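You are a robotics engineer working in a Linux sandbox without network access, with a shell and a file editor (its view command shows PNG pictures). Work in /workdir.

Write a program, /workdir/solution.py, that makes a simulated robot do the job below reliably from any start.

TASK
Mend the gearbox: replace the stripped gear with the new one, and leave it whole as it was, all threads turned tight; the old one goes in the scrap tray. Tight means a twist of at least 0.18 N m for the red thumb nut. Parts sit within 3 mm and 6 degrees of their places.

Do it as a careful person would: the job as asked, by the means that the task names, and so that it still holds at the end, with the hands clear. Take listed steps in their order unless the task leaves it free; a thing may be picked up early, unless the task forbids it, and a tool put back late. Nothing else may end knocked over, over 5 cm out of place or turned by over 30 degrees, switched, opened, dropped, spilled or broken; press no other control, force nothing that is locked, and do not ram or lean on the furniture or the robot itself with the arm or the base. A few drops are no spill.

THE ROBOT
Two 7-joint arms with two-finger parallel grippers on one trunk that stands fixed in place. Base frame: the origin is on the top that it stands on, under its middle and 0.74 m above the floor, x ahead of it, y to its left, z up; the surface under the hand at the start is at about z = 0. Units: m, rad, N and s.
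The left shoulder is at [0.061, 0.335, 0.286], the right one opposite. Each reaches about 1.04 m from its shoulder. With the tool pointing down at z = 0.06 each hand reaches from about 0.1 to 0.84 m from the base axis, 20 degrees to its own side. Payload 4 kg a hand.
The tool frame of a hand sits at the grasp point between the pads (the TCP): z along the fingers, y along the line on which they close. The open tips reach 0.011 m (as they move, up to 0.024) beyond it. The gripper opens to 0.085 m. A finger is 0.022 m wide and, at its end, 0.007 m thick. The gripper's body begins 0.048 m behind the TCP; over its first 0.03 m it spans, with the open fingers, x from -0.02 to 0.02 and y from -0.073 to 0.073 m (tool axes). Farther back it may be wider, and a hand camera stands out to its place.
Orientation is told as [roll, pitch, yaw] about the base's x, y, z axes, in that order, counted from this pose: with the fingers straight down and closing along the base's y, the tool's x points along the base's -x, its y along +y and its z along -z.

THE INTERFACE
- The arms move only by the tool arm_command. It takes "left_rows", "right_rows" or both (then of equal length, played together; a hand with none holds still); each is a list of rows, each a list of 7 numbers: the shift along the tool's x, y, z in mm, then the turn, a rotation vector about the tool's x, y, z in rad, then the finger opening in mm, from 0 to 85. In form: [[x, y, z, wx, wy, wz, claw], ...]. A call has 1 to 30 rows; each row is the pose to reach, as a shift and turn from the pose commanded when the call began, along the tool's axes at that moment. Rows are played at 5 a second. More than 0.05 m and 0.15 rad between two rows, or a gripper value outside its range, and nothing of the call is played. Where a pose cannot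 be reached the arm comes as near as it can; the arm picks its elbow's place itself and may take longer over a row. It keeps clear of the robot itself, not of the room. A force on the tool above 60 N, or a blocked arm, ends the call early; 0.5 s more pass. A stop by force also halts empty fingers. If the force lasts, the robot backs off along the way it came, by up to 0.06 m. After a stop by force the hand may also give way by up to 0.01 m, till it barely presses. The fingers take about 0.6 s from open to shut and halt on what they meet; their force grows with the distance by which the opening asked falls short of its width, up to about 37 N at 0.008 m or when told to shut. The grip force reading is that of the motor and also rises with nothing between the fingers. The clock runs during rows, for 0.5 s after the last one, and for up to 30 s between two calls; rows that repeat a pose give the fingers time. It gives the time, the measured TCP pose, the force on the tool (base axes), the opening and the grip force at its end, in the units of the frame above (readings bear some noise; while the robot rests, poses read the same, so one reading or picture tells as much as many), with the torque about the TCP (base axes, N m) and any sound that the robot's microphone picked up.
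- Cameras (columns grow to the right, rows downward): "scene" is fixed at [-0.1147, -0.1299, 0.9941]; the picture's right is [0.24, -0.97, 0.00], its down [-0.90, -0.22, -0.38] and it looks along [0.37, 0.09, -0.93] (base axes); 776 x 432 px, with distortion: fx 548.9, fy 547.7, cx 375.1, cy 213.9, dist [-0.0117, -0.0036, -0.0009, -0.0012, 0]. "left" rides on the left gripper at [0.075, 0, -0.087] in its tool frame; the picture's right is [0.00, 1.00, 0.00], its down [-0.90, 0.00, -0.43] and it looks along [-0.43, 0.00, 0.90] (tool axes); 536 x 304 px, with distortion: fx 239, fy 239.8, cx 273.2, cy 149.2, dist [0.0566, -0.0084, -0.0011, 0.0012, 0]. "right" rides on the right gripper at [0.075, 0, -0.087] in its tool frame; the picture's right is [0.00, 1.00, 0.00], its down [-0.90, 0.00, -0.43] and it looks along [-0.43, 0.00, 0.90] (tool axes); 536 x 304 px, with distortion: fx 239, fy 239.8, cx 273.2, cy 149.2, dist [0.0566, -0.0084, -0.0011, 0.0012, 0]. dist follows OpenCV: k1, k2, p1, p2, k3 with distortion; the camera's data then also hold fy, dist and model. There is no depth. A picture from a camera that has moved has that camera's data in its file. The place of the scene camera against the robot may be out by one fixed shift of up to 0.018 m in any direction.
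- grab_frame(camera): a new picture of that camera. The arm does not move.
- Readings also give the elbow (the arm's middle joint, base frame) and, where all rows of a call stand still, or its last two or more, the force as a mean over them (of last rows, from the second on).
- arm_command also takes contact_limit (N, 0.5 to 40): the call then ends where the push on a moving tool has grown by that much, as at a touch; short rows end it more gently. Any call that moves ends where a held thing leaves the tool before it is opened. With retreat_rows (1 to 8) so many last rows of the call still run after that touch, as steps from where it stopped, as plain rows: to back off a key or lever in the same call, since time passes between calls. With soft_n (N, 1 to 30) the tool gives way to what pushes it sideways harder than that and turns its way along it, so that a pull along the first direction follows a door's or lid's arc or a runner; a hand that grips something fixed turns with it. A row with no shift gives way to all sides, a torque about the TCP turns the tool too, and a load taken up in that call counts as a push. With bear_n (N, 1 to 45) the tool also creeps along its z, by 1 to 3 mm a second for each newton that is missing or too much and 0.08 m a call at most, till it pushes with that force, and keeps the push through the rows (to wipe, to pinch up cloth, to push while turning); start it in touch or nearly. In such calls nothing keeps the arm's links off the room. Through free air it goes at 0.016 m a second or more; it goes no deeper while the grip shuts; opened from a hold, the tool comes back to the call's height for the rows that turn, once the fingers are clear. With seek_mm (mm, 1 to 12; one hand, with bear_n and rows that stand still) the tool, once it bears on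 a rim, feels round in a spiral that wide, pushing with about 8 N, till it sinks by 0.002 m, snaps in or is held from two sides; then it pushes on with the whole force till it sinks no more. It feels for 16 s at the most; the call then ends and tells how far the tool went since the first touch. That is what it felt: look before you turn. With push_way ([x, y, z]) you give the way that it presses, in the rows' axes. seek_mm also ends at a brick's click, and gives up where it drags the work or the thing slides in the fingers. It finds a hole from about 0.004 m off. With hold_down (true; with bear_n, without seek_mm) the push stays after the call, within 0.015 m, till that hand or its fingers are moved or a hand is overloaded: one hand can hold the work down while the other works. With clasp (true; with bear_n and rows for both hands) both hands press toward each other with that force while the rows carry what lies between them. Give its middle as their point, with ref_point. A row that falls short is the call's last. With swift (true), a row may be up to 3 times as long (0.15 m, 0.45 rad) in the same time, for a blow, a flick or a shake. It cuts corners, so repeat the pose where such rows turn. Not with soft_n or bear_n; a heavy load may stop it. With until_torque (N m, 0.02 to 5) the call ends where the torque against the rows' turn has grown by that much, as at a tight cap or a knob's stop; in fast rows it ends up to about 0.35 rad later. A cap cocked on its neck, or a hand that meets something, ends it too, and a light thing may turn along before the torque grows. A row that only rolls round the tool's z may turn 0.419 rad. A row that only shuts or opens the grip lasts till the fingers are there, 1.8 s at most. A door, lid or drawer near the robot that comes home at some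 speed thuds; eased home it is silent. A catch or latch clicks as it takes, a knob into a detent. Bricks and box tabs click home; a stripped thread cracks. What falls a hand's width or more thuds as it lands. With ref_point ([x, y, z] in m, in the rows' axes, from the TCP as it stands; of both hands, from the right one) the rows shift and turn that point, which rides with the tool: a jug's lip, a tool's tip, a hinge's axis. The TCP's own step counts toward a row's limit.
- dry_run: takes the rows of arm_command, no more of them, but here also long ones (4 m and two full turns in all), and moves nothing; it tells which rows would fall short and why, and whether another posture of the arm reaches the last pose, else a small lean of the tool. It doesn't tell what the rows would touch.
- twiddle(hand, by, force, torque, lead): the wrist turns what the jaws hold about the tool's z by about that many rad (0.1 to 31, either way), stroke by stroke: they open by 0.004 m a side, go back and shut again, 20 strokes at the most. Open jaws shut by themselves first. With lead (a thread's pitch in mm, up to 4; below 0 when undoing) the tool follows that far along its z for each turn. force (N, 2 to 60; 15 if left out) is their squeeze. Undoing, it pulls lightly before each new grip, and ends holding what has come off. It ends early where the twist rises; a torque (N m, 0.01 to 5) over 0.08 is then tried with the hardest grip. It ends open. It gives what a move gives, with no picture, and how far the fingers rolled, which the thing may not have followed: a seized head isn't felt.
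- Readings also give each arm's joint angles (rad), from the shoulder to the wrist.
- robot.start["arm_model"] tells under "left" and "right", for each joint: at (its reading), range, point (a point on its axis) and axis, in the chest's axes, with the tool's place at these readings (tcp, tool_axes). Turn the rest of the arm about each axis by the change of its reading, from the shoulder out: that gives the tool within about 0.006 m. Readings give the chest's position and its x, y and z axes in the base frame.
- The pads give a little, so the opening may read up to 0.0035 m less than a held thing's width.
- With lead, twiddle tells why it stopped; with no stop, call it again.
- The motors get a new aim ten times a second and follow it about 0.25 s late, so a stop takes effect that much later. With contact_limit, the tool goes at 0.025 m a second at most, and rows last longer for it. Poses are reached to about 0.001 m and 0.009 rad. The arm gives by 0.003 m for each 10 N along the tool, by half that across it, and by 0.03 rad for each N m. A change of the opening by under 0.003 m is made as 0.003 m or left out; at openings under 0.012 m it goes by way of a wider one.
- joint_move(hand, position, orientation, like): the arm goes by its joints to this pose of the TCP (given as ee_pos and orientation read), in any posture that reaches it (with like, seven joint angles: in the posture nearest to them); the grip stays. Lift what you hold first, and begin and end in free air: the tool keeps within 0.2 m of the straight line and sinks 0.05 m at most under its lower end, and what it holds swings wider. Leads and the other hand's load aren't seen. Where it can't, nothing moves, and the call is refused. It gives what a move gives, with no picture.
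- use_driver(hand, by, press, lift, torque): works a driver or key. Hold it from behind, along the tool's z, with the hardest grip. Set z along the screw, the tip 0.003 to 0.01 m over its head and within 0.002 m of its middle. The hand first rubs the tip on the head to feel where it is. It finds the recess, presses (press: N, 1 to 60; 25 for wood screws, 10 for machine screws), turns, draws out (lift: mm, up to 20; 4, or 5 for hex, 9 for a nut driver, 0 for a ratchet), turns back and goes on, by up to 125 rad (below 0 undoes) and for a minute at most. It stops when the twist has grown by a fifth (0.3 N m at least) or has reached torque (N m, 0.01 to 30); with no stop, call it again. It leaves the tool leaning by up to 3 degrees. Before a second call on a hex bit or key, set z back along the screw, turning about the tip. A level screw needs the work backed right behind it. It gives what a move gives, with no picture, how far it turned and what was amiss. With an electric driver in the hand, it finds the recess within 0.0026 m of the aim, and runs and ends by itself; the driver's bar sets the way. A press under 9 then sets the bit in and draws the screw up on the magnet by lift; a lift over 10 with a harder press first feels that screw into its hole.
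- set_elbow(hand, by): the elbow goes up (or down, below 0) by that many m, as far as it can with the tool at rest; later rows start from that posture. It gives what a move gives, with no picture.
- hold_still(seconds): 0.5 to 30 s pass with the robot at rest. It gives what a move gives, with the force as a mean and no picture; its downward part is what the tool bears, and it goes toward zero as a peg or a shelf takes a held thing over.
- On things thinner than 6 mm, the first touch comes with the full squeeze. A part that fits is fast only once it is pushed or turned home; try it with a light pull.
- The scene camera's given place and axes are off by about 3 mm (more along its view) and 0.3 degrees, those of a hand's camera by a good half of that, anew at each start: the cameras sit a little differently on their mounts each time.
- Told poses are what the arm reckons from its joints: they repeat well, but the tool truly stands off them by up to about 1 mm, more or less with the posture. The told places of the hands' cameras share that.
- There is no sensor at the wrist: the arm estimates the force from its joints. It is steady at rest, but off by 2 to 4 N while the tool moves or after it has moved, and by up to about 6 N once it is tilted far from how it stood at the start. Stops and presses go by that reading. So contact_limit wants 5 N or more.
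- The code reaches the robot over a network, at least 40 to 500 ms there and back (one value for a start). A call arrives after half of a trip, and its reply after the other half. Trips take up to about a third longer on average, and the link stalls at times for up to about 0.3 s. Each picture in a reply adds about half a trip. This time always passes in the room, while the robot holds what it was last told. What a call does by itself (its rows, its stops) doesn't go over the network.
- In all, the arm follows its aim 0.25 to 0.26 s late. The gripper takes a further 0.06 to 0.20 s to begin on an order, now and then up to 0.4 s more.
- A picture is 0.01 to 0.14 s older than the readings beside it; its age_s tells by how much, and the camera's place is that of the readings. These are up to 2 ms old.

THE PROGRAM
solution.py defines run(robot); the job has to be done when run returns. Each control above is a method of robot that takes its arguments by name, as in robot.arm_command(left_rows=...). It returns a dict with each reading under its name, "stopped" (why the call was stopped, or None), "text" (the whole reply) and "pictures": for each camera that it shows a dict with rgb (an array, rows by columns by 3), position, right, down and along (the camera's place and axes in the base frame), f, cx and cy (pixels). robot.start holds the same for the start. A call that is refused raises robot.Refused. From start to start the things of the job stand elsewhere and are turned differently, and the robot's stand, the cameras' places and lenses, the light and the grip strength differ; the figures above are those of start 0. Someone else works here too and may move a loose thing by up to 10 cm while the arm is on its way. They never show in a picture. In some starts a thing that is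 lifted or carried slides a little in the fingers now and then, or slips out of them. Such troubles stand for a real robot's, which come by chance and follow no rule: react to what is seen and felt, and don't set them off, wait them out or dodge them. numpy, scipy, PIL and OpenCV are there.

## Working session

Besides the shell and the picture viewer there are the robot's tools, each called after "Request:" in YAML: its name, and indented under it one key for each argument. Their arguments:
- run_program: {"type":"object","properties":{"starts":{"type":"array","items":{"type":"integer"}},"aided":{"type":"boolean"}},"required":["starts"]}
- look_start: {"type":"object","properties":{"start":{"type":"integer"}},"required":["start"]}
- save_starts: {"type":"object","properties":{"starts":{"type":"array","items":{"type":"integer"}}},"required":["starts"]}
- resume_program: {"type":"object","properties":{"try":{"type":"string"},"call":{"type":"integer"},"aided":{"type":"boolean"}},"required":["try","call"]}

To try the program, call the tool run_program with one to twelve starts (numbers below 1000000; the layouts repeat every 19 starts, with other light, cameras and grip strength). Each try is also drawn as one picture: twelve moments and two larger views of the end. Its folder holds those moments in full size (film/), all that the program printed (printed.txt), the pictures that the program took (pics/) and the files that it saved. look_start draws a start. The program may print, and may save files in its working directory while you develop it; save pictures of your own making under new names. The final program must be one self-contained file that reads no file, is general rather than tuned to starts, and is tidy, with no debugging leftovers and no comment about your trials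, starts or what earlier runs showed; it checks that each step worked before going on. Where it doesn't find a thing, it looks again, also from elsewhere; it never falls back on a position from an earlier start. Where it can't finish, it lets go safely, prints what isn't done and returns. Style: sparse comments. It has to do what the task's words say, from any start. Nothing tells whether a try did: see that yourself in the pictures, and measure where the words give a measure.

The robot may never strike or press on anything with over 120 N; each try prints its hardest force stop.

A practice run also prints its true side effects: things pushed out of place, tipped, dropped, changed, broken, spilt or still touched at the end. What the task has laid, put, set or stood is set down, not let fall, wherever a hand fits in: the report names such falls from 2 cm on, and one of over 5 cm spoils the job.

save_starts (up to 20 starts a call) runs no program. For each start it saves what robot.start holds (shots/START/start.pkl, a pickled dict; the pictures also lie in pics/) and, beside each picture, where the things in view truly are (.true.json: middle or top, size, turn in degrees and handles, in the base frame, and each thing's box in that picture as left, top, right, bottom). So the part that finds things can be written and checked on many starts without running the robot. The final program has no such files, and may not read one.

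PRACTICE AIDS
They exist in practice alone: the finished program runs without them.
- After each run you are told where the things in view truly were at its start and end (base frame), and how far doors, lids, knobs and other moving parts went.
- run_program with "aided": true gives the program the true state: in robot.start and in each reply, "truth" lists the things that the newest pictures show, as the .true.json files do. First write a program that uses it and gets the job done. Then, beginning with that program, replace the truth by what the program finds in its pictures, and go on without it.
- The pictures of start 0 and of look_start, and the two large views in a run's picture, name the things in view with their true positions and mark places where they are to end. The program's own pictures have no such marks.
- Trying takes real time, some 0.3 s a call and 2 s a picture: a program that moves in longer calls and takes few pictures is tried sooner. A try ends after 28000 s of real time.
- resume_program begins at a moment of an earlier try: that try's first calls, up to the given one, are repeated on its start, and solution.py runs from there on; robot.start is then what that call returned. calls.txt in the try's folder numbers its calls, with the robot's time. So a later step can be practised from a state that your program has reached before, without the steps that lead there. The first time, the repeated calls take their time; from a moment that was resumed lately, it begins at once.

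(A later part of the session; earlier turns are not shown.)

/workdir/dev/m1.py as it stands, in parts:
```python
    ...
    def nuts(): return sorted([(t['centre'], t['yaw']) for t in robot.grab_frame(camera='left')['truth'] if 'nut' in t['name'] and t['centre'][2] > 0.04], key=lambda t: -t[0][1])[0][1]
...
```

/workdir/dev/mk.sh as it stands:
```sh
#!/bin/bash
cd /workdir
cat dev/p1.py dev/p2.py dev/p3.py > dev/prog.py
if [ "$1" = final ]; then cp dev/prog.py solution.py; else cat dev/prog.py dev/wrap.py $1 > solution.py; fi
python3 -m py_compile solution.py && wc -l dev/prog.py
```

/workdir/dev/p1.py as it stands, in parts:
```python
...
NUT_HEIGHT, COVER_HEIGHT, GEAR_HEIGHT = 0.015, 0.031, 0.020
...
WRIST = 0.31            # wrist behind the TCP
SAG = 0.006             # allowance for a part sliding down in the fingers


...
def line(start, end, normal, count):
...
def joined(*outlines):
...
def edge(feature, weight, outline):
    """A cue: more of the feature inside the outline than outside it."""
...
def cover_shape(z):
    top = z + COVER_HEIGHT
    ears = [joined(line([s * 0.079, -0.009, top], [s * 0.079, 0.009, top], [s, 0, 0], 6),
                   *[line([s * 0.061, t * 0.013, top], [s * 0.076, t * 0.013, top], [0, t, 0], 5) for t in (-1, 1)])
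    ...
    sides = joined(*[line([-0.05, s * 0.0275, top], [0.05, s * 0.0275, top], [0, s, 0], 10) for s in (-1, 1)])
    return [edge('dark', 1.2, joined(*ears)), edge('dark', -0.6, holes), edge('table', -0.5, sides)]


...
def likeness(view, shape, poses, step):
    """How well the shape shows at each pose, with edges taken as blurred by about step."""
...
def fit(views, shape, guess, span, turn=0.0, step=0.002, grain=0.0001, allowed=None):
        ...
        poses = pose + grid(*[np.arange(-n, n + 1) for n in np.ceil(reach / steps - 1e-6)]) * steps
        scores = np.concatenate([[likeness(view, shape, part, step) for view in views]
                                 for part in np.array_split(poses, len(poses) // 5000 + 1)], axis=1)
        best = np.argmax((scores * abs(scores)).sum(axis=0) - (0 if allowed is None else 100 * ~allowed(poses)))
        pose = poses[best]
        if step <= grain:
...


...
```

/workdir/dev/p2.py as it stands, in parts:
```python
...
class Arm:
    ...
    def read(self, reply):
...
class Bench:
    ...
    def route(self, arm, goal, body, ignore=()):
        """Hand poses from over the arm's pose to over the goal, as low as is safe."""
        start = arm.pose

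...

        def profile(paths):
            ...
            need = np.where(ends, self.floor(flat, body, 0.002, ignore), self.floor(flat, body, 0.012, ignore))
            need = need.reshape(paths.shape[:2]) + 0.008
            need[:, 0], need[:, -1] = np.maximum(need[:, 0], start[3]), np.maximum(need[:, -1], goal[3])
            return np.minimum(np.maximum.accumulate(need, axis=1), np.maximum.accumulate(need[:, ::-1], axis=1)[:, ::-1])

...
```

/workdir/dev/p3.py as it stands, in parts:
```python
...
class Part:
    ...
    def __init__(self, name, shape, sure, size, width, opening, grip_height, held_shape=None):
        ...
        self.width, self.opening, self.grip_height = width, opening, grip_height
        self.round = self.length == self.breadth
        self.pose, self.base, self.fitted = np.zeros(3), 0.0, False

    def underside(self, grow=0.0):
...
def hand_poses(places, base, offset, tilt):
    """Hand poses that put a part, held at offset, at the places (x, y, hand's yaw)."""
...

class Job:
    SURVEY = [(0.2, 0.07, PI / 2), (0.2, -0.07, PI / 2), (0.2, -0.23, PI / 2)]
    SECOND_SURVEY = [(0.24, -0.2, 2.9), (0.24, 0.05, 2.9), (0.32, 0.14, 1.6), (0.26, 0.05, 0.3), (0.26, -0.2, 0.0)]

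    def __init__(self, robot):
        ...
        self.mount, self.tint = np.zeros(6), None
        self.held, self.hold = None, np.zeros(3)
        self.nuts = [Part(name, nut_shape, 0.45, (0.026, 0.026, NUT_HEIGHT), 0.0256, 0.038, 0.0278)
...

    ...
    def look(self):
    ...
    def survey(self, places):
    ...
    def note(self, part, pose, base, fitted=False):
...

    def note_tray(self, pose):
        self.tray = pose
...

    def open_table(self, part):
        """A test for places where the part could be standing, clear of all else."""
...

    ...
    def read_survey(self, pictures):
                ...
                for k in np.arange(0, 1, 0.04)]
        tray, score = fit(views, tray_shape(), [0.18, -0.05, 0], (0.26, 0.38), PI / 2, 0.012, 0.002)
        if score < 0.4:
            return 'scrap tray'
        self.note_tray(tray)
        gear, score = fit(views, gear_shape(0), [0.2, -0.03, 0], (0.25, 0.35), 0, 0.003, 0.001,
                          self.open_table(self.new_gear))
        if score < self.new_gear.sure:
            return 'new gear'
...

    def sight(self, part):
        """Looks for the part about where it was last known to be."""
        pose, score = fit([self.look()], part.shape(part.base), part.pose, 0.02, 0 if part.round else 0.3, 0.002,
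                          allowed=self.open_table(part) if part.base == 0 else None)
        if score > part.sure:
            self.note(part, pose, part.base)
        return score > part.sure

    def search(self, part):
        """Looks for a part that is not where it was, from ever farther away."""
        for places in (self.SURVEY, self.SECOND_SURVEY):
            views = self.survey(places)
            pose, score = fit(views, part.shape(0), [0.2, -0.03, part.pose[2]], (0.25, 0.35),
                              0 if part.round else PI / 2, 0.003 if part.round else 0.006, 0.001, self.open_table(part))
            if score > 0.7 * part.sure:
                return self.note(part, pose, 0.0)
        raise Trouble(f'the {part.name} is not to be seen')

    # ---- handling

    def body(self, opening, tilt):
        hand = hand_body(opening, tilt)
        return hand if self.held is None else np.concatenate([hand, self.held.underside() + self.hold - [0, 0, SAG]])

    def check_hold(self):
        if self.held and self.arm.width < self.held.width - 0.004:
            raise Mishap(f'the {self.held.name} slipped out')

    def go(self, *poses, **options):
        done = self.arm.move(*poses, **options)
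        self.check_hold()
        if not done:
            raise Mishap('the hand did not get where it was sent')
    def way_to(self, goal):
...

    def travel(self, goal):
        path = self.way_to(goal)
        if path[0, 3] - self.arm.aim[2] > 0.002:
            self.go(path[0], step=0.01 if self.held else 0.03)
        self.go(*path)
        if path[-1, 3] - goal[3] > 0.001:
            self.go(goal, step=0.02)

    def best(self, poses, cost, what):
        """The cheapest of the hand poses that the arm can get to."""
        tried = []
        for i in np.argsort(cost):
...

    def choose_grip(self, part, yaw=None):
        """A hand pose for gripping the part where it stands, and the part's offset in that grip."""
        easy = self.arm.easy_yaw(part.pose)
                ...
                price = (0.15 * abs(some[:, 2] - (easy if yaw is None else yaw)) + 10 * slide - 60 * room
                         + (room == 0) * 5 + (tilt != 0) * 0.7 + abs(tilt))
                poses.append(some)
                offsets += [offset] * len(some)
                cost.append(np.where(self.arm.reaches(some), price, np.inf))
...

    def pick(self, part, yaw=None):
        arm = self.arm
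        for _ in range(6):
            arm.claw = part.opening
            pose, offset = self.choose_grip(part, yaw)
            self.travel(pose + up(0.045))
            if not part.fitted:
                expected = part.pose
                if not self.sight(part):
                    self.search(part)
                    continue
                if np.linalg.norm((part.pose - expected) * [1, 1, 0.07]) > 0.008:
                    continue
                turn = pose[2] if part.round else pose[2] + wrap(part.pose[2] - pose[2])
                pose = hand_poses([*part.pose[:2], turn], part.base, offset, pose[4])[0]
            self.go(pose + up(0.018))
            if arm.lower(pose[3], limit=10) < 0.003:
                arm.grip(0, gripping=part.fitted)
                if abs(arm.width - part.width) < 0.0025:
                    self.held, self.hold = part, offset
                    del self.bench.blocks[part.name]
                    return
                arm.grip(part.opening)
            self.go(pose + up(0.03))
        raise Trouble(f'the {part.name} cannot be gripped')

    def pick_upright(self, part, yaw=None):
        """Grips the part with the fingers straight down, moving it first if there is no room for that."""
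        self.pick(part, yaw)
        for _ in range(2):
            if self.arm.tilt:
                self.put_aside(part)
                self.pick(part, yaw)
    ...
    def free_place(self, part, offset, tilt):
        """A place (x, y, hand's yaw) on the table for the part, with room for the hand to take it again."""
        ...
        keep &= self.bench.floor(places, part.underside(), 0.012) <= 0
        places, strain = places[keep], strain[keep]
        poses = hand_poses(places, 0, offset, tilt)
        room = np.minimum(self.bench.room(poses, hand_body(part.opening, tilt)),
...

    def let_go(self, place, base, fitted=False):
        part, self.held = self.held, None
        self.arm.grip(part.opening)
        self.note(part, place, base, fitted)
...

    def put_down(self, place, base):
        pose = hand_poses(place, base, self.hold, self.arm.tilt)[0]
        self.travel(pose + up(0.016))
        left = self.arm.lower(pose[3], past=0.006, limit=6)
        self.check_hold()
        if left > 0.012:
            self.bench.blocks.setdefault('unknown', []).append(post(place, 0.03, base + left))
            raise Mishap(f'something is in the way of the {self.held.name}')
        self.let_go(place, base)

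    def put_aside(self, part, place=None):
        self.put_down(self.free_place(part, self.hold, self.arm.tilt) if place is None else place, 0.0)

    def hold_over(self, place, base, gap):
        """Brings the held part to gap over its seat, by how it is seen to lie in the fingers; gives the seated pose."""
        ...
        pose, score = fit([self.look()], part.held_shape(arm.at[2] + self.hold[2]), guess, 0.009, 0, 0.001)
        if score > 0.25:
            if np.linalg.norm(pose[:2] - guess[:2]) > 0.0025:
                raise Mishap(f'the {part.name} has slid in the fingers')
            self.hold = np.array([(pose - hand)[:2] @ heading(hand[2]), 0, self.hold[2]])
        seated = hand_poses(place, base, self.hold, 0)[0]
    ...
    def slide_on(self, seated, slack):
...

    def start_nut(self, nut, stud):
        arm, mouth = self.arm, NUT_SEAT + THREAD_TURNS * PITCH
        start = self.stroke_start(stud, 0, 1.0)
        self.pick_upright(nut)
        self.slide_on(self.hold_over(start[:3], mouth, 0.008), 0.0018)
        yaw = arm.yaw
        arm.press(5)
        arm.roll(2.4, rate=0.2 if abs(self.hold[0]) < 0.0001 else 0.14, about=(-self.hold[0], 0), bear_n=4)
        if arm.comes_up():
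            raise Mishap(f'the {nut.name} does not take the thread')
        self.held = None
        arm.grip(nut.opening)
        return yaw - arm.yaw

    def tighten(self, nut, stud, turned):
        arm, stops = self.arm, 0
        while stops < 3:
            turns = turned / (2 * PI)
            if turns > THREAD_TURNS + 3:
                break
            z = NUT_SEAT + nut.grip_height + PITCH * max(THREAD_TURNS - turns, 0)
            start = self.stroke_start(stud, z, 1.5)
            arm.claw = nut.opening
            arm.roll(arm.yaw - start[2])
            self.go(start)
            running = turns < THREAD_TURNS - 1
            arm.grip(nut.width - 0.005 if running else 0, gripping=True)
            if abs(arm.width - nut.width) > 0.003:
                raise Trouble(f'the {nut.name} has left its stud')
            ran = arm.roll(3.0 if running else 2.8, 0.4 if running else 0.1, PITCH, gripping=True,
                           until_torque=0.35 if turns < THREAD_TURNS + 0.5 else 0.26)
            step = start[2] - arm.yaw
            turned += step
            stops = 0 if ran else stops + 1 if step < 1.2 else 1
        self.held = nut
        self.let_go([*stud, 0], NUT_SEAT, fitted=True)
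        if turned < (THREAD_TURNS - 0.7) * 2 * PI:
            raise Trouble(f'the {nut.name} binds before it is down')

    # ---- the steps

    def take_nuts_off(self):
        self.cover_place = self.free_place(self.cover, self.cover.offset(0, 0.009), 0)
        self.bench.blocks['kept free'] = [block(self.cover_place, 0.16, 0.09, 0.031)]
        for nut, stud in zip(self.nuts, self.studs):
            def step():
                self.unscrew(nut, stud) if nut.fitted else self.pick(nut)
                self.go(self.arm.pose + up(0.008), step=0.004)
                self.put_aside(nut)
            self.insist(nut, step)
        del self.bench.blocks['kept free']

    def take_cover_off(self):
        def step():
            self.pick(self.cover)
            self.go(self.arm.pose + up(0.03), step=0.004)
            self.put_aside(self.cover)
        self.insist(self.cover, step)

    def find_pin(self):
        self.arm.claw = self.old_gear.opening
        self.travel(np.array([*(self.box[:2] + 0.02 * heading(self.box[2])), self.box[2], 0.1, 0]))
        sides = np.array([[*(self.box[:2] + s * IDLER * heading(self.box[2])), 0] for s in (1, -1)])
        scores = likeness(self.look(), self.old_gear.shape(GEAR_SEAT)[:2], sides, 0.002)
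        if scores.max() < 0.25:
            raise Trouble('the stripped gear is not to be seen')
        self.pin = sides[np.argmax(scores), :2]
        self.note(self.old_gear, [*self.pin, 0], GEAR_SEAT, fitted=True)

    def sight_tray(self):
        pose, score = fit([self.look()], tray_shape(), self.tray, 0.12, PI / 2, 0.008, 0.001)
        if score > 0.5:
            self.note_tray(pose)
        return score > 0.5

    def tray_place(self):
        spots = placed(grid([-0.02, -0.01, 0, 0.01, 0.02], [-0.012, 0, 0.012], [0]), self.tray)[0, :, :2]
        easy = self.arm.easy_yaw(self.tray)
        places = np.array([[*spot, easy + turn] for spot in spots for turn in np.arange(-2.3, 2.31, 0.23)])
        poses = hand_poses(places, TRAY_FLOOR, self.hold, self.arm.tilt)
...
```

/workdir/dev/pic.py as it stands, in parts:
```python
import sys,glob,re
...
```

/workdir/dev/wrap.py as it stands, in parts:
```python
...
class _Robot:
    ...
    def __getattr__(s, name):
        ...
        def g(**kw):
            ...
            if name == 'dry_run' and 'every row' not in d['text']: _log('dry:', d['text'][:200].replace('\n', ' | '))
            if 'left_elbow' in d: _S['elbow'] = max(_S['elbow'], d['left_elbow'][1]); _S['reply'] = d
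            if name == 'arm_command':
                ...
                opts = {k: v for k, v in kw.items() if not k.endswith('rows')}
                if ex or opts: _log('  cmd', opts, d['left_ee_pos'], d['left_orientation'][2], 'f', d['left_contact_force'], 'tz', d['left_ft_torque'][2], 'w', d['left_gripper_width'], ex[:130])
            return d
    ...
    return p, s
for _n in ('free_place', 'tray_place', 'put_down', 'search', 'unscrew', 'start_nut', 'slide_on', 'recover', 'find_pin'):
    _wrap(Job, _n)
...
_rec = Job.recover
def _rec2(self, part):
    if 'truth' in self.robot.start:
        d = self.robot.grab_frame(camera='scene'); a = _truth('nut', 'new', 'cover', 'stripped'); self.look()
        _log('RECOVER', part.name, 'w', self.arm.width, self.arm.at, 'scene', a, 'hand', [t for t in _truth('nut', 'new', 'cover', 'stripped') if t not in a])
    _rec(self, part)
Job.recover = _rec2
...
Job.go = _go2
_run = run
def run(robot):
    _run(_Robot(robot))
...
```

```bash
cd /workdir; python3 dev/mont.py pics/t.png 2 1.4 $(python3 dev/pic.py 021_start4:8 021_start4:10 021_start4:234 021_start4:236) 2>&1 | tail -1; grep grab runs/021_start4/calls.txt | awk '{printf "%s ", $1}'; echo; for r in runs/02[01]*; do grep -B1 "cmd\|hold_over" $r/log.txt >/dev/null; grep -h "fit \(red z 0.07\|dark z 0.06\)" $r/log.txt | sed -E 's/.*fit (\w+) z ([0-9.]+).*score ([-0-9.]+) moved (\[[^]]*\]).*/\1 \3 \4/' | tr '\n' ' '; echo; done
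```

```text
8 10 12 14 16 18 20 22 24 94 165 178 180 190 195 199 209 212 219 224 231 234 236 238 241 248 249 250 257 260 267 272 279 286 370 371 374 381 452 453 
dark 0.85 [-0.  1.] red 0.55 [-0.1  0.3] red 0.48 [-0.4  0.1] 
dark 0.83 [ 0.5 -0.9] red 0.61 [-1.3  0.2] red 0.57 [-1.   0.3] 
dark 0.81 [0.  0.1] red 0.60 [-1.1  0.1] red 0.51 [-0.3  0.8] 
dark 0.67 [0.1 1.9] red 0.59 [1.2 0.2] red 0.52 [ 1.4 -0.1] 
dark 0.81 [-0.2  0.1] red 0.51 [ 0.  -0.3] red 0.42 [-0.  -0.3] 
dark 0.88 [-0.5 -0.6] red 0.58 [-0.2 -0. ] red 0.51 [-0.1 -0.4] 
dark 0.66 [0.1 0.4] red 0.55 [-0.5  0.4] red 0.47 [0.3 0. ] 
dark 0.75 [-0.2  0.4] 
dark 0.85 [-0.1  0.4] 
dark 0.89 [0.1 0.3] red 0.61 [-0.1 -0.7] red 0.53 [-0.1 -0. ] 
dark 0.69 [-0.2  0.8] red 0.47 [ 0.1 -0.3] red 0.47 [-0.3 -0. ] 
dark 0.71 [-0.1  0.1] red 0.54 [ 0.8 -0.3] red 0.55 [-0.8  0.1] 
dark 0.61 [-0.3  0.2] red 0.58 [-0.7  0.1] red 0.50 [-0.2 -0.1] 
dark 0.73 [-0.4 -0.8] red 0.64 [ 0.1 -0.1] red 0.61 [-1.3  0.3] 
dark 0.71 [ 0.1 -0.3] red 0.46 [ 0.5 -0.8] red 0.43 [-0.9 -0. ] 
dark 0.88 [-0.2  1.7] red 0.52 [-1.3  0.7] red 0.45 [ 0.  -0.6] 
dark 0.69 [0.1 0.3] red 0.47 [-0.5  0.1] red 0.43 [-0.6  0.3] 
dark 0.93 [-0.3  0.8] red 0.67 [-0.7  0.1] red 0.54 [ 0.3 -0.4] 
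```

View /workdir/pics/t.png

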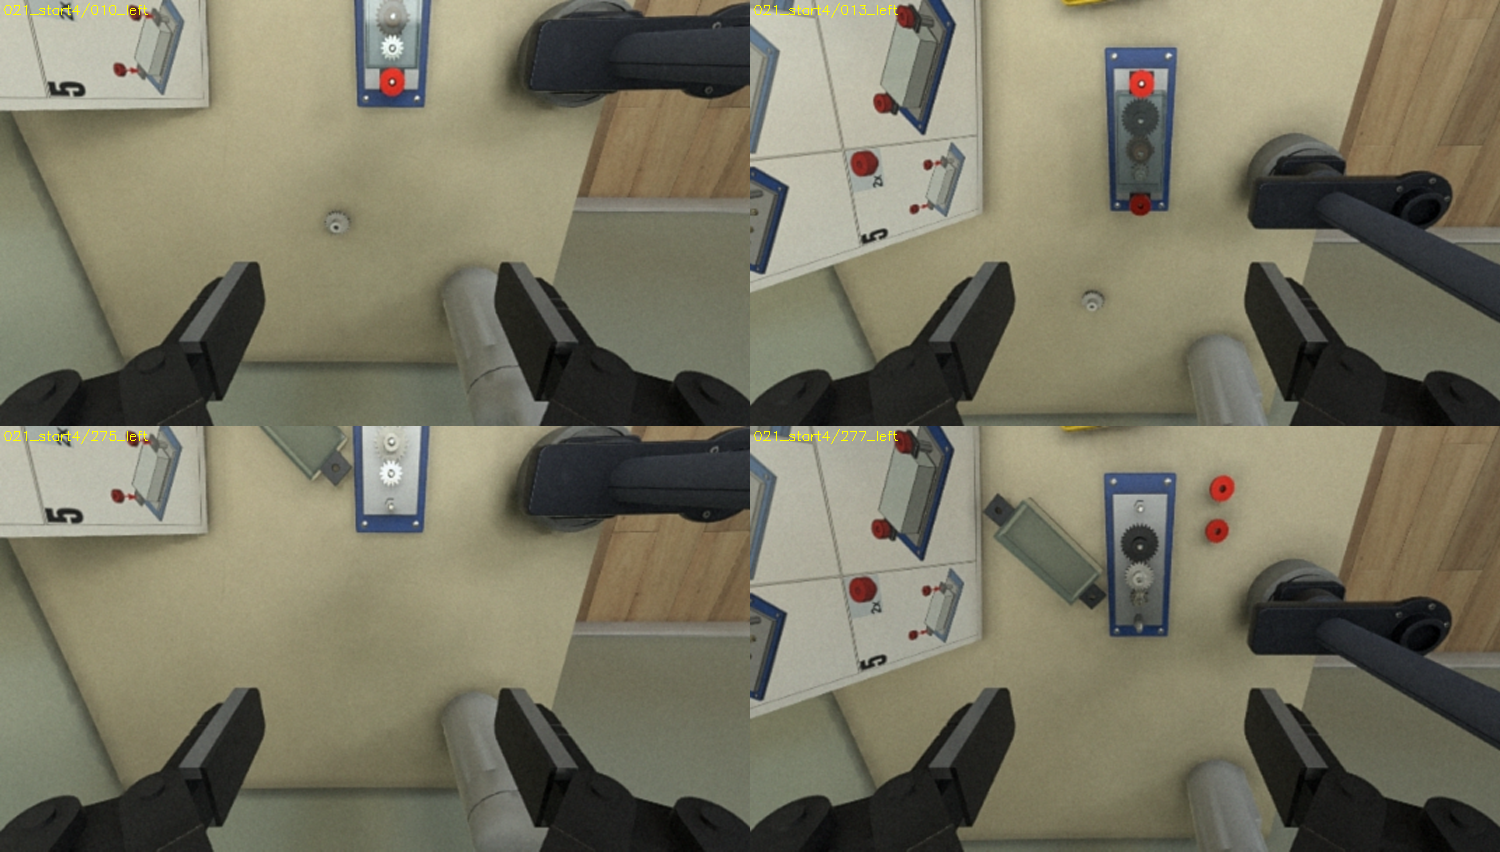

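```bash
cd /workdir; cp -r dev dev_bak1; python3 - <<'EOF'
import re
def sub(path, old, new, count=1):
    s = open(path).read()
    assert s.count(old) >= 1, (path, old[:60])
    open(path, 'w').write(s.replace(old, new, count))

p1, p2, p3 = 'dev/p1.py', 'dev/p2.py', 'dev/p3.py'
sub(p1, "SAG = 0.006             # allowance for a part sliding down in the fingers\n", "")
sub(p1, """    ears = [joined(line([s * 0.079, -0.009, top], [s * 0.079, 0.009, top], [s, 0, 0], 6),""",
        """    ears = [joined(line([s * 0.079, -0.009, top], [s * 0.079, 0.009, top], [s, 0, 0], 12),""")
sub(p1, """    return [edge('dark', 1.2, joined(*ears)), edge('dark', -0.6, holes), edge('table', -0.5, sides)]""",
        """    return [edge('dark', 1.2, joined(*ears)), edge('table', -0.5, sides),
            edge('cool', -1.0, holes), edge('dark', -0.3, holes)]""")
sub(p1, """        scores = np.concatenate([[likeness(view, shape, part, step) for view in views]
                                 for part in np.array_split(poses, len(poses) // 5000 + 1)], axis=1)
        best = np.argmax((scores * abs(scores)).sum(axis=0) - (0 if allowed is None else 100 * ~allowed(poses)))
""", """        if allowed:
            poses = poses[allowed(poses)]
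        if not len(poses):
            return pose, 0.0
        scores = np.concatenate([[likeness(view, shape, part, step) for view in views]
                                 for part in np.array_split(poses, len(poses) // 5000 + 1)], axis=1)
        best = np.argmax((scores * abs(scores)).sum(axis=0))
""")
sub(p2, """            need = need.reshape(paths.shape[:2]) + 0.008
""", """            need = np.maximum(need.reshape(paths.shape[:2]), COVER_HEIGHT - body[:, 2].min()) + 0.008
""")
sub(p2, '''"""Hand poses from over the arm's pose to over the goal, as low as is safe."""''',
        '''"""Hand poses from over the arm's pose to over the goal: low, yet above any loose thing."""''')
EOF
grep -n "def t7\|cover" dev/t7.py | head -20
```

```text
(no output)
```

```bash
cd /workdir; cat dev/t7.py dev/data.py | head -90
```

```text
from data import *
def shape(z,w):
    top = z + COVER_HEIGHT
    ends=joined(*[line([s * 0.079, -0.009, top], [s * 0.079, 0.009, top], [s, 0, 0], 6) for s in (-1,1)])
    flanks=joined(*[line([s * 0.061, t * 0.013, top], [s * 0.076, t * 0.013, top], [0, t, 0], 5) for t in (-1, 1) for s in (-1,1)])
    ears=joined(ends,ends,flanks)
    holes = joined(*[circle(0.0038, top, s * STUD, 12) for s in (-1, 1)])
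    sides = joined(*[line([-0.05, s * 0.0275, top], [0.05, s * 0.0275, top], [0, s, 0], 10) for s in (-1, 1)])
    c=[edge('dark', w[0], ears), edge('table', -w[1], ears), edge('table',w[2],holes), edge('table', -w[3], sides), edge('cool',w[4],ears), edge('cool',-w[5],holes), edge('dark',-w[6],holes)]
    return [x for x in c if x[1]]
runs=sorted(glob.glob('runs/02[01]_*'))
A=[f for r in runs for f in list(fits(r,'fit dark z 0.0310','gearbox'))[:2] if f[1].eye[2]<0.2]
B=[f for r in runs for f in list(fits(r,'fit dark z 0.09','gearbox'))[:2] if f[5]>0.0765]
print(len(A),len(B))
rng=np.random.default_rng(0)
for w in [(1.2,0,0,0.5,0,0,0.6),(1.2,0,0,0.5,0,1.0,0.3),(1.0,0.2,0,0.4,0,1.5,0)]:
    for name,S,span,turn,st in (('table',A,0.02,0.3,0.002),('held',B,0.009,0,0.001)):
        E=[];SC=[]
        for n,v,p,z,t,tz in S:
            g=t+[*rng.uniform(-0.004,0.004,2),0] if turn else np.array([*t[:2],p[2]])
            q,s=fit([v],shape(z-COVER_HEIGHT,w),g,span/2 if turn else span,turn/3,st); e=(q-t)[:2]*1000
            E.append([e@heading(t[2]),e@heading(t[2]+PI/2)]); SC.append(s)
        print(w,name,'mean',np.mean(E,0),'sd',np.std(E,0),'max',np.abs(E).max(0),'score',np.percentile(SC,[0,50,100]), np.array(E)[:,0].round(1) if w[6]==0 else '')
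import sys,glob,re; sys.path.insert(0,'dev')
from vis import load
from pic import pic
from p1 import *
np.set_printoptions(suppress=True,precision=2,linewidth=200)
def nums(s): return [float(x) for x in re.findall(r'-?\d+\.?\d*(?:e-?\d+)?',s)]
def context(run):
    log=open(run+'/log.txt').read().split('\n')
    l=[x for x in log if 'measure_gearbox' in x][0]; v=nums(l.split('None')[1]); mount=np.array(v[:6])/1000; box=v[10:13]
    g=[int(l.split()[0]) for l in open(run+'/calls.txt') if l.strip().endswith('grab_frame')]
    tint=table_tint([View(load(pic(run,n))) for n in g[:3]],rectangle(0.23,0.115,0),box)
    return log,mount,tint,box
def fits(run,pattern,name):
    log,mount,tint,box=context(run)
    for l in log:
        if re.search(pattern,l):
            n=int(l[1:].split()[0]); p=np.array(nums(l.split('[')[2].split(']')[0])); z=float(l.split(' z ')[1].split()[0])
            m=re.search(r"\('%s[a-z ]*', (\[[^)]*)\)"%name,l)
            if m:
                t=nums(m.group(1)); yield n,View(load(pic(run,n)),mount,tint),p,z,np.array([p[0]-t[0]/1000,p[1]-t[1]/1000,p[2]+wrap(np.radians(t[3])-p[2],PI)]),t[2]
```

```bash
cd /workdir; python3 - <<'EOF'
p3 = 'dev/p3.py'
s = open(p3).read()
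def sub(old, new):
    global s
    assert s.count(old) == 1, (s.count(old), old[:70])
    s = s.replace(old, new)
def method(name, new):
    """replace a whole method of Job"""
    global s
    a = s.index('    def %s(' % name)
    ends = [i for i in (s.find('\n    def ', a + 5), s.find('\n    # ---- ', a), s.find('\n\ndef ', a)) if i > 0]
    s = s[:a] + new.strip('\n') + '\n' + s[min(ends):] if new else s[:a] + s[min(ends) + 1:]

sub("""        self.round = self.length == self.breadth
        self.pose, self.base, self.fitted = np.zeros(3), 0.0, False
""", """        self.overlap = self.height + TIP - grip_height
        self.round = self.length == self.breadth
        self.pose, self.base, self.fitted, self.regrips = np.zeros(3), 0.0, False, 0
""")
sub("self.held, self.hold = None, np.zeros(3)", "self.held, self.hold, self.square = None, np.zeros(3), True")

method('note_tray', '''
    def fit_tray(self, views, guess, span):
        pose, score = fit(views, tray_shape(), guess, span, PI / 2, 0.012, 0.002)
        if score > 0.45:
            self.tray = pose
            self.bench.blocks['tray'] = [block(pose, 0.11, 0.09, 0.023)]
        return score > 0.45
''')
method('open_table', '''
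    def resting(self, part, base):
        """A test for places where the part could be lying at this height."""
        point, ignore = np.zeros((1, 3)), (part.name, 'kept free', 'unknown')
        twins = [nut.pose[:2] for nut in self.nuts if part in self.nuts and nut is not part]

        def test(poses):
            if base == 0:
                return self.bench.floor(poses, point, 0.008, ignore) <= 0
            borne = self.bench.floor(poses, point, part.length / 2, (*ignore, 'leaflet', 'robot')) > base - 0.005
            apart = np.all([np.linalg.norm(poses[:, :2] - twin, axis=1) > 0.02 for twin in twins], axis=0)
            return borne & apart & (self.bench.floor(poses, point, 0, ignore) < base + 0.02)
        return test
''')
sub("""        tray, score = fit(views, tray_shape(), [0.18, -0.05, 0], (0.26, 0.38), PI / 2, 0.012, 0.002)
        if score < 0.4:
            return 'scrap tray'
        self.note_tray(tray)
        gear, score = fit(views, gear_shape(0), [0.2, -0.03, 0], (0.25, 0.35), 0, 0.003, 0.001,
                          self.open_table(self.new_gear))
""", """        if not self.fit_tray(views, *self.TABLE):
            return 'scrap tray'
        gear, score = fit(views, gear_shape(0), *self.TABLE, 0, 0.003, 0.001, self.resting(self.new_gear, 0))
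""")
sub("""class Job:
""", """class Job:
    TABLE = [0.19, -0.04, 0], (0.26, 0.37)
""")
method('sight', '''
    def sight(self, part):
        """Looks for the part about where it was last known to be."""
        pose, score = fit([self.look()], part.shape(part.base), part.pose, 0.02, 0 if part.round else 0.3,
                          allowed=self.resting(part, part.base))
        seen = score > part.sure * (0.7 if part.base else 1)
        if seen:
            self.note(part, pose, part.base)
        return seen
''')
method('search', '''
    def search(self, part):
        """Looks all over for a part that is not where it was: on the table, or fallen on something."""
        self.bench.blocks.pop('unknown', None)
        middle, span = self.TABLE
        turn, step = (0, 0.003) if part.round else (PI / 2, 0.007)
        views = []
        for places in (self.SURVEY, self.SECOND_SURVEY):
            views += self.survey(places)
            finds = []
            for base in np.arange(0, 0.05, 0.007):
                pose, score = fit(views, part.shape(base), [*middle[:2], part.pose[2]], span, turn, step, 0.001,
                                  self.resting(part, base))
                agreed = sum(max(likeness(view, part.shape(base), pose[None], 0.001)[0], 0) ** 2 for view in views)
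                finds.append((agreed * (1 if base else 1.1), score, pose, base))
            _, score, pose, base = max(finds, key=lambda find: find[0])
            if score > part.sure * (1.3 if places is self.SURVEY else 0.7):
                return self.note(part, pose, base)
        raise Trouble(f'the {part.name} is not to be seen')

    def search_tray(self):
        if not any(self.fit_tray(self.survey(places), *self.TABLE) for places in (self.SURVEY, self.SECOND_SURVEY)):
            raise Trouble('the scrap tray is not to be seen')
''')
method('body', '''
    def body(self, opening, tilt):
        """The hand and what it holds, with room for that to slide down in the fingers."""
        hand, part = hand_body(opening, tilt), self.held
        return np.concatenate([hand, part.underside() + self.hold - [0, 0, 0.6 * part.overlap]]) if part else hand
''')
method('check_hold', '''
    def holding(self):
        return self.held is not None and self.arm.width > self.held.width - 0.004

    def check_hold(self):
        if self.held and not self.holding():
            raise Mishap(f'the {self.held.name} slipped out')
''')
method('travel', '''
    def travel(self, goal):
        path = self.way_to(goal)
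        if path[0, 3] - self.arm.aim[2] > 0.002:
            self.go(path[0], step=0.01 if self.held else 0.03)
        self.go(*path)
        if path[-1, 3] - goal[3] > 0.001 and self.arm.lower(goal[3], limit=10) > 0.003:
            self.check_hold()
            raise Mishap('something is in the way of the hand')
        self.check_hold()
''')
sub('''    def choose_grip(self, part, yaw=None):
        """A hand pose for gripping the part where it stands, and the part's offset in that grip."""''',
'''    def choose_grip(self, part, yaw, failed):
        """A hand pose for gripping the part where it stands, and the part's offset in that grip."""''')
sub("""                         + (room == 0) * 5 + (tilt != 0) * 0.7 + abs(tilt))
""", """                         + (room == 0) * 5 + (tilt != 0) * 0.7 + abs(tilt)
                         + sum(abs(wrap(some[:, 2] - pose[2], PI)) + abs(tilt - pose[4]) < 0.4 for pose in failed))
""")
method('pick', '''
    def pick(self, part, yaw=None):
        arm, failed = self.arm, []
        for _ in range(8):
            arm.claw = part.opening
            pose, offset = self.choose_grip(part, yaw, failed)
            self.travel(pose + up(0.045))
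            if not part.fitted:
                expected = part.pose
                if not self.sight(part):
                    self.search(part)
                    continue
                if np.linalg.norm((part.pose - expected) * [1, 1, 0.07]) > 0.008:
                    continue
                turn = pose[2] if part.round else pose[2] + wrap(part.pose[2] - pose[2])
                pose = hand_poses([*part.pose[:2], turn], part.base, offset, pose[4])[0]
                self.go(pose + up(0.04))
            left = arm.lower(pose[3], limit=10)
            if left < 0.003 or (left < 0.012 and not part.fitted):
                if left > 0.003:
                    self.go(arm.pose + up(0.002))
                arm.grip(0, gripping=part.fitted)
                if abs(arm.width - part.width) < 0.0025:
                    self.held, self.hold = part, offset
                    self.square = left < 0.003 and not arm.tilt and (part.fitted or part.base == 0)
                    del self.bench.blocks[part.name]
                    return
                arm.grip(part.opening)
            failed.append(pose)
            self.go(arm.height(pose[3] + 0.045), step=0.01)
        raise Trouble(f'the {part.name} cannot be gripped')
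''')
method('pick_upright', '''
    def pick_square(self, part):
        """Grips the part straight from above, moving it to a clear place first if need be."""
        for _ in range(4):
            self.pick(part)
            if self.square:
                return
            self.put_aside()
        raise Trouble(f'the {part.name} cannot be gripped from above')
''')
sub("""        places, strain = places[keep], strain[keep]
""", """        if not keep.any():
            raise Trouble(f'there is no room to put the {part.name} down')
        places, strain = places[keep], strain[keep]
""")
method('put_down', '''
    def put_down(self, place, base):
        """An early touch means something in the way; at two places running, that the part hangs low."""
        part, blocks = self.held, self.bench.blocks
        pose = hand_poses(place, base, self.hold, self.arm.tilt)[0]
        self.travel(pose + up(0.04 + 0.6 * part.overlap))
        left = self.arm.lower(pose[3], past=0.012, limit=6)
        self.check_hold()
        if blocks.pop('unknown', None) is None and left > part.overlap + 0.002:
            blocks['unknown'] = [post(place, part.breadth / 2, base + left)]
            raise Mishap(f'something is in the way of the {part.name}')
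        self.let_go(place, base)
''')
method('put_aside', '''
    def put_aside(self):
        self.put_down(self.free_place(self.held, self.hold, self.arm.tilt), 0.0)
''')
sub("""        if score > 0.25:
            if np.linalg.norm(pose[:2] - guess[:2]) > 0.0025:
                raise Mishap(f'the {part.name} has slid in the fingers')
""", """        if (score < 0.3 or np.linalg.norm(pose[:2] - guess[:2]) > 0.0025) and part.regrips < 2:
            part.regrips += 1
            raise Mishap(f'the {part.name} has slid in the fingers')
        if score > 0.3:
""")
method('insist', '''
    def insist(self, what, step):
        """Runs a step, and after a mishap frees the hand and runs it again."""
        for attempt in range(12):
            try:
                if attempt:
                    self.recover()
                return step()
            except Mishap as mishap:
                print(f'{mishap}; trying again')
        raise Trouble(f'{what} keeps going wrong')
''')
method('recover', '''
    def recover(self):
        if self.holding():
            self.go(self.arm.pose + up(0.02), step=0.005)
            self.put_aside()
        elif self.held:
            part, self.held = self.held, None
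            self.note(part, [*self.arm.at[:2], self.arm.yaw], 0.0)
            self.search(part)
''')
method('start_nut', '''
    def start_nut(self, nut, stud):
        """Sets the nut on its stud and turns it till it has caught; tells how far it turned."""
        arm, mouth = self.arm, NUT_SEAT + THREAD_TURNS * PITCH
        self.pick_square(nut)
        self.slide_on(self.hold_over(self.stroke_start(stud, 0, 1.0)[:3], mouth, 0.008), 0.0018)
        yaw = arm.yaw
        arm.press(5)
        arm.roll(2.4, rate=0.2 if abs(self.hold[0]) < 0.0001 else 0.14, about=(-self.hold[0], 0), bear_n=4)
        self.check_hold()
        if arm.comes_up():
            raise Mishap(f'the {nut.name} does not take the thread')
        self.held = None
        self.note(nut, [*stud, 0], mouth, fitted=True)
        arm.grip(nut.opening)
        return yaw - arm.yaw
''')
method('tighten', '''
    def tighten(self, nut, stud, turned):
        """Runs the nut down till three strokes in a row are stopped by the twist, then turns till the pads slip."""
        arm, stops, felt = self.arm, 0, False
        while stops < 3 and turned < (THREAD_TURNS + 3) * 2 * PI:
            turns = turned / (2 * PI)
            start = self.stroke_start(stud, NUT_SEAT + nut.grip_height + PITCH * max(THREAD_TURNS - turns, 0), 1.5)
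            arm.claw = nut.opening
            arm.roll(arm.yaw - start[2])
            self.go(start)
            running = turns < THREAD_TURNS - 1
            arm.grip(nut.width - 0.005 if running else 0, gripping=True)
            if abs(arm.width - nut.width) > 0.003:
                arm.grip(nut.opening)
                self.search(nut)
                raise Mishap(f'the {nut.name} has left its stud')
            ran = arm.roll(3.0 if running else 2.8, 0.4 if running else 0.1, PITCH, gripping=True,
                           until_torque=0.35 if turns < THREAD_TURNS + 0.5 else 0.26)
            step = start[2] - arm.yaw
            turned += step
            stops = 0 if ran else stops + 1 if step < 1.2 else 1
            felt |= not (ran or running)
        if stops < 3:
            arm.claw = nut.opening
            arm.roll(arm.yaw - start[2])
        arm.grip(0, gripping=True)
        arm.roll(1.4, 0.05, gripping=True)
        self.held = nut
        self.let_go([*stud, 0], NUT_SEAT, fitted=True)
        self.check_seat(nut, NUT_SEAT + NUT_HEIGHT)
        if not felt:
            raise Trouble(f'the {nut.name} does not come tight')
''')

a = s.index('    # ---- the steps')
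s = s[:a] + '''    # ---- the steps

    def take_nuts_off(self):
        if all(nut.fitted for nut in self.nuts):
            place = self.free_place(self.cover, self.cover.offset(0, 0.009), 0)
            self.bench.blocks['kept free'] = [block(place, 0.16, 0.09, COVER_HEIGHT)]
        for nut, stud in zip(self.nuts, self.studs):
            if nut.base > 0:
                self.unscrew(nut, stud) if nut.fitted else self.pick(nut)
                self.go(self.arm.pose + up(0.008), step=0.004)
                self.put_aside()
        del self.bench.blocks['kept free']

    def take_cover_off(self):
        if self.cover.base > 0 or self.bench.floor(self.cover.pose[None], self.cover.underside(), 0.005, ('cover',)) > 0:
            self.pick(self.cover)
            self.go(self.arm.pose + up(0.03), step=0.004)
            self.put_aside()

    def find_old_gear(self):
        self.arm.claw = self.old_gear.opening
        sides = np.array([[*(self.box[:2] + s * IDLER * heading(self.box[2])), 0] for s in (1, -1)])
        for ahead, z in (0.02, 0.1), (0.05, 0.12), (-0.01, 0.14):
            self.travel(np.array([*(self.box[:2] + ahead * heading(self.box[2])), self.box[2], z, 0]))
            scores = likeness(self.look(), self.old_gear.shape(GEAR_SEAT)[:2], sides, 0.002)
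            if scores.max() > 0.25:
                self.pin = sides[np.argmax(scores), :2]
                return self.note(self.old_gear, [*self.pin, 0], GEAR_SEAT, fitted=True)
        raise Trouble('the stripped gear is not to be seen')

    def tray_place(self):
        spots = placed(grid([-0.02, -0.01, 0, 0.01, 0.02], [-0.012, 0, 0.012], [0]), self.tray)[0, :, :2]
        easy = self.arm.easy_yaw(self.tray)
        places = np.array([[*spot, easy + turn] for spot in spots for turn in np.arange(-2.3, 2.31, 0.23)])
        poses = hand_poses(places, TRAY_FLOOR, self.hold, self.arm.tilt)
        room = self.bench.room(poses, hand_body(self.old_gear.opening, self.arm.tilt), ('tray',))
        cost = 10 * np.linalg.norm(places[:, :2] - self.tray[:2], axis=1) + 0.1 * abs(places[:, 2] - easy) - 60 * room
        cost = np.where(self.arm.reaches(poses), cost + 5 * (room == 0), np.inf)
        return places[self.best(poses, cost, 'reach the tray')]

    def in_tray(self, part):
        offset = part.pose[:2] - self.tray[:2]
        return (part.base < 0.015 and abs(offset @ heading(self.tray[2])) < 0.045
                and abs(offset @ heading(self.tray[2] + PI / 2)) < 0.035)

    def scrap_old_gear(self):
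        gear = self.old_gear
        if 'tray' not in self.bench.blocks:
            self.search_tray()
        if not self.in_tray(gear):
            self.pick(gear, self.box[2])
            self.go(self.arm.pose + up(0.028), step=0.004)
            for _ in range(4):
                place, expected = self.tray_place(), self.tray
                self.travel(hand_poses(place, 0.06, self.hold, self.arm.tilt)[0])
                self.sight_tray()
                if np.linalg.norm(self.tray[:2] - expected[:2]) < 0.008:
                    break
            self.put_down(place, TRAY_FLOOR)
        self.travel(np.array([*self.tray[:2], self.arm.yaw, 0.11, self.arm.tilt]))
        self.sight_tray()
        if not self.in_tray(gear):
            raise Mishap('the stripped gear is not in the tray')

    def sight_tray(self):
        if not self.fit_tray([self.look()], self.tray, 0.12):
            del self.bench.blocks['tray']
            raise Mishap('the scrap tray is not where it was')

    def fit_new_gear(self):
        gear, arm = self.new_gear, self.arm
        self.pick_square(gear)
        yaws = self.box[2] + np.arange(-0.6, 0.61, 0.05)
        poses = hand_poses(grid(self.pin[:1], self.pin[1:], yaws), GEAR_SEAT, self.hold, 0)
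        room = self.bench.room(poses, hand_body(gear.opening), ('gears', 'studs'))
        room = np.convolve(room, np.ones(5) / 5, 'same')
        yaw = yaws[np.argmax(room - 0.002 * abs(yaws - self.box[2]))]
        seated = self.hold_over([*self.pin, yaw], GEAR_SEAT, 0.026)
        self.slide_on(seated, 0.011)
        for turn in (0.08, -0.16, 0.22, -0.28, 0.28, -0.28, 0.28, -0.28):
            if arm.at[2] - seated[3] < 0.0015:
                break
            arm.roll(turn, 0.025, about=(-self.hold[0], 0), bear_n=5)
        else:
            raise Mishap('the teeth do not mesh')
        self.check_hold()
        self.let_go([*self.pin, 0], GEAR_SEAT, fitted=True)
        self.check_seat(gear, PIN_TOP)

    def put_cover_on(self):
        self.pick_square(self.cover)
        self.slide_on(self.hold_over(self.box, COVER_SEAT, 0.044), 0.002)
        self.let_go(self.box, COVER_SEAT, fitted=True)
        self.check_seat(self.cover, COVER_SEAT + COVER_HEIGHT)

    def put_nut_on(self, k):
        nut, stud = self.nuts[k], self.studs[k]
        if nut.fitted:
            self.unscrew(nut, stud)
            raise Mishap(f'the {nut.name} has to be started afresh')
        self.tighten(nut, stud, self.start_nut(nut, stud))

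    def stand_back(self):
        """Sets down whatever is held, and raises the hand clear."""
        if self.holding():
            try:
                self.insist('freeing the hand', self.recover)
            except Trouble:
                self.arm.lower(-self.hold[2], past=0.006)
        self.held = None
        self.arm.grip(min(max(self.arm.width + 0.012, self.arm.claw), 0.085))
        self.arm.move(self.arm.height(max(self.arm.aim[2], 0.33)))
        self.arm.move(np.array([0.24, 0.06, 2.0, 0.35, 0]))


def run(robot):
    job = Job(robot)
    steps = {'finding the parts': job.find_things, 'measuring the gearbox': job.measure_gearbox,
             'taking the nuts off': job.take_nuts_off, 'taking the cover off': job.take_cover_off,
             'finding the stripped gear': job.find_old_gear, 'scrapping the stripped gear': job.scrap_old_gear,
             'fitting the new gear': job.fit_new_gear, 'putting the cover on': job.put_cover_on,
             'tightening the first nut': lambda: job.put_nut_on(0),
             'tightening the second nut': lambda: job.put_nut_on(1)}
    try:
        for what in list(steps):
            job.insist(what, steps[what])
            del steps[what]
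        print('The gearbox is mended.')
    except Exception as error:
        print(f'Stopped: {error}. Not done: {", ".join(steps)}.')
    job.stand_back()
'''
open(p3, 'w').write(s)

w = open('dev/wrap.py').read()
w = w.replace("'find_pin'", "'find_old_gear', 'search_tray'")
w = w.replace("def _rec2(self, part):", "def _rec2(self):").replace("_log('RECOVER', part.name,", "_log('RECOVER', self.held and self.held.name,").replace("_rec(self, part)", "_rec(self)")
w = w.replace("if 'left_elbow' in d: _S['elbow']", "if d.get('left_elbow', [0, 0])[1] > 0.36: _log('ELBOW', d['left_elbow'], d['left_ee_pos'], d['left_orientation'])\n            if 'left_elbow' in d: _S['elbow']")
w = w.replace("if ex or opts: _log(", "if len(kw.get('left_rows', [])) == 29 and not opts: _log('FINISH tz', d['left_ft_torque'][2], 'grip', d['left_grip_force'], d['left_orientation'][2])\n                if ex or opts: _log(")
w = w.replace("_run = run\n", """_ins = Job.insist
def _ins2(self, what, step):
    def st():
        try: return step()
        except Mishap as m: _log('MISHAP', what, ':', m); raise
        except Trouble: raise
        except Exception:
            import traceback; traceback.print_exc(); _log(traceback.format_exc()); raise
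    return _ins(self, what, st)
Job.insist = _ins2
_run = run
""")
open('dev/wrap.py', 'w').write(w)
EOF
dev/mk.sh; python3 -m pyflakes dev/prog.py 2>/dev/null | head
```

```text
1124 dev/prog.py
```

```bash
cd /workdir; cat > dev/ed.py <<'EOF'
class Ed:
    def __init__(e, path): e.path = path; e.s = open(path).read()
    def sub(e, old, new):
        assert e.s.count(old) == 1, (e.s.count(old), old[:70])
        e.s = e.s.replace(old, new)
    def method(e, name, new):
        s = e.s; a = s.index('    def %s(' % name)
        ends = [i for i in (s.find('\n    def ', a + 5), s.find('\n    # ---- ', a), s.find('\n\ndef ', a), s.find('\n\nclass ', a), s.find('\n\n# ----', a)) if i > 0] or [len(s)]
        e.s = s[:a] + new.strip('\n') + '\n' + s[min(ends):] if new else s[:a] + s[min(ends) + 1:]
    def save(e): open(e.path, 'w').write(e.s)
EOF
python3 - <<'EOF'
import sys; sys.path.insert(0,'dev')
from ed import Ed
e = Ed('dev/p3.py')
e.sub("if left < 0.003 or (left < 0.012 and not part.fitted):", "if left < (0.012 if astray else 0.003):")
e.sub("            left = arm.lower(pose[3], limit=10)\n", "            astray = part.base > 0 and not part.fitted\n            left = arm.lower(pose[3], limit=10)\n")
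e.sub("""                    self.held, self.hold = part, offset
                    self.square = left < 0.003 and not arm.tilt and (part.fitted or part.base == 0)
""", """                    self.held, self.hold, self.square = part, offset, not (astray or arm.tilt)
""")
e.method('tighten', '''
    def grip_to_tighten(self, nut, stud, turns, claw):
        start = self.stroke_start(stud, NUT_SEAT + nut.grip_height + PITCH * max(THREAD_TURNS - turns, 0), 1.5)
        self.arm.claw = nut.opening
        self.arm.roll(self.arm.yaw - start[2])
        self.go(start)
        self.arm.grip(claw, gripping=True)
        if abs(self.arm.width - nut.width) > 0.003:
            self.arm.grip(nut.opening)
            self.search(nut)
            raise Mishap(f'the {nut.name} has left its stud')

    def tighten(self, nut, stud, turns):
        """Runs the nut down till three strokes in a row are stopped by the twist, then turns till the pads slip."""
        arm, stops, felt = self.arm, 0, False
        while stops < 3 and turns < THREAD_TURNS + 3:
            running = turns < THREAD_TURNS - 1
            self.grip_to_tighten(nut, stud, turns, nut.width - 0.005 if running else 0)
            yaw = arm.yaw
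            free = arm.roll(3.0 if running else 2.8, 0.4 if running else 0.1, PITCH, gripping=True,
                            until_torque=0.35 if turns < THREAD_TURNS + 0.5 else 0.26)
            turns += (yaw - arm.yaw) / (2 * PI)
            stops = 0 if free else stops + 1 if yaw - arm.yaw < 1.2 else 1
            felt |= not (free or running)
        self.grip_to_tighten(nut, stud, turns, 0)
        arm.roll(1.4, 0.05, gripping=True)
        self.let_go(nut, [*stud, 0], NUT_SEAT, fitted=True)
        self.check_seat(nut, NUT_SEAT + NUT_HEIGHT)
        if not felt:
            raise Trouble(f'the {nut.name} does not come tight')
''')
e.sub("        return yaw - arm.yaw\n", "        return (yaw - arm.yaw) / (2 * PI)\n")
e.sub("tells how far it turned.", "tells how many turns that took.")
e.sub("""    def let_go(self, place, base, fitted=False):
        part, self.held = self.held, None
""", """    def let_go(self, part, place, base, fitted=False):
        self.held = None
""")
e.sub("        self.let_go(place, base)\n", "        self.let_go(part, place, base)\n")
e.sub("self.let_go([*self.pin, 0], GEAR_SEAT", "self.let_go(gear, [*self.pin, 0], GEAR_SEAT")
e.sub("self.let_go(self.box, COVER_SEAT", "self.let_go(self.cover, self.box, COVER_SEAT")
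e.sub("""        self.travel(np.array([*self.tray[:2], self.arm.yaw, 0.11, self.arm.tilt]))
        self.sight_tray()
        if not self.in_tray(gear):
""", """            self.go(self.arm.height(0.11))
            self.sight_tray()
            if not self.sight(gear):
                self.search(gear)
        if not self.in_tray(gear):
""")
e.sub("            except Trouble:\n                self.arm.lower", "            except Exception:\n                self.arm.lower")
e.save()
EOF
cat > dev/drop.py <<'EOF'


# ---- development only: injected drops
_rng = np.random.default_rng()
_D = {'next': None, 'part': None, 'count': 0}
_go_plain = Job.go
def _go3(self, *poses, **k):
    if self.held is not _D['part']:
        _D['part'] = self.held
        _D['next'] = _rng.uniform(0, 0.16) if self.held and _rng.random() < 0.45 and _D['count'] < 5 else None
    if self.held and _D['next'] is not None:
        path = [self.arm.pose, *self.arm.path(poses, 0.008)]
        run = np.cumsum([np.linalg.norm((b - a)[[0, 1, 3]]) for a, b in zip(path, path[1:])])
        if run[-1] > _D['next']:
            i = int(np.searchsorted(run, _D['next']))
            if i: _go_plain(self, *path[1:i + 1][::-3][::-1], **k)
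            self.arm.grip(self.held.width + 0.008); self.arm.grip(self.held.width + 0.008)
            _D['next'] = None; _D['count'] += 1
            _log('DROP', self.held.name, self.arm.pose)
            self.arm.width = 0.0
            raise Mishap('test drop')
        _D['next'] -= run[-1]
    _go_plain(self, *poses, **k)
Job.go = _go3
EOF
dev/mk.sh; sed -n '/def pick(/,/def bare/p' dev/p3.py
```

```text
1124 dev/prog.py
    def pick(self, part, yaw=None):
        arm, failed = self.arm, []
        for _ in range(8):
            arm.claw = part.opening
            pose, offset = self.choose_grip(part, yaw, failed)
            self.travel(pose + up(0.045))
            if not part.fitted:
                expected = part.pose
                if not self.sight(part):
                    self.search(part)
                    continue
                if np.linalg.norm((part.pose - expected) * [1, 1, 0.07]) > 0.008:
                    continue
                turn = pose[2] if part.round else pose[2] + wrap(part.pose[2] - pose[2])
                pose = hand_poses([*part.pose[:2], turn], part.base, offset, pose[4])[0]
                self.go(pose + up(0.04))
            astray = part.base > 0 and not part.fitted
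            left = arm.lower(pose[3], limit=10)
            if left < (0.012 if astray else 0.003):
                if left > 0.003:
                    self.go(arm.pose + up(0.002))
                arm.grip(0, gripping=part.fitted)
                if abs(arm.width - part.width) < 0.0025:
                    self.held, self.hold, self.square = part, offset, not (astray or arm.tilt)
                    del self.bench.blocks[part.name]
                    return
                arm.grip(part.opening)
            failed.append(pose)
            self.go(arm.height(pose[3] + 0.045), step=0.01)
        raise Trouble(f'the {part.name} cannot be gripped')

    def pick_square(self, part):
        """Grips the part straight from above, moving it to a clear place first if need be."""
        for _ in range(4):
            self.pick(part)
            if self.square:
                return
            self.put_aside()
        raise Trouble(f'the {part.name} cannot be gripped from above')

    def bare(self, points, places):
```

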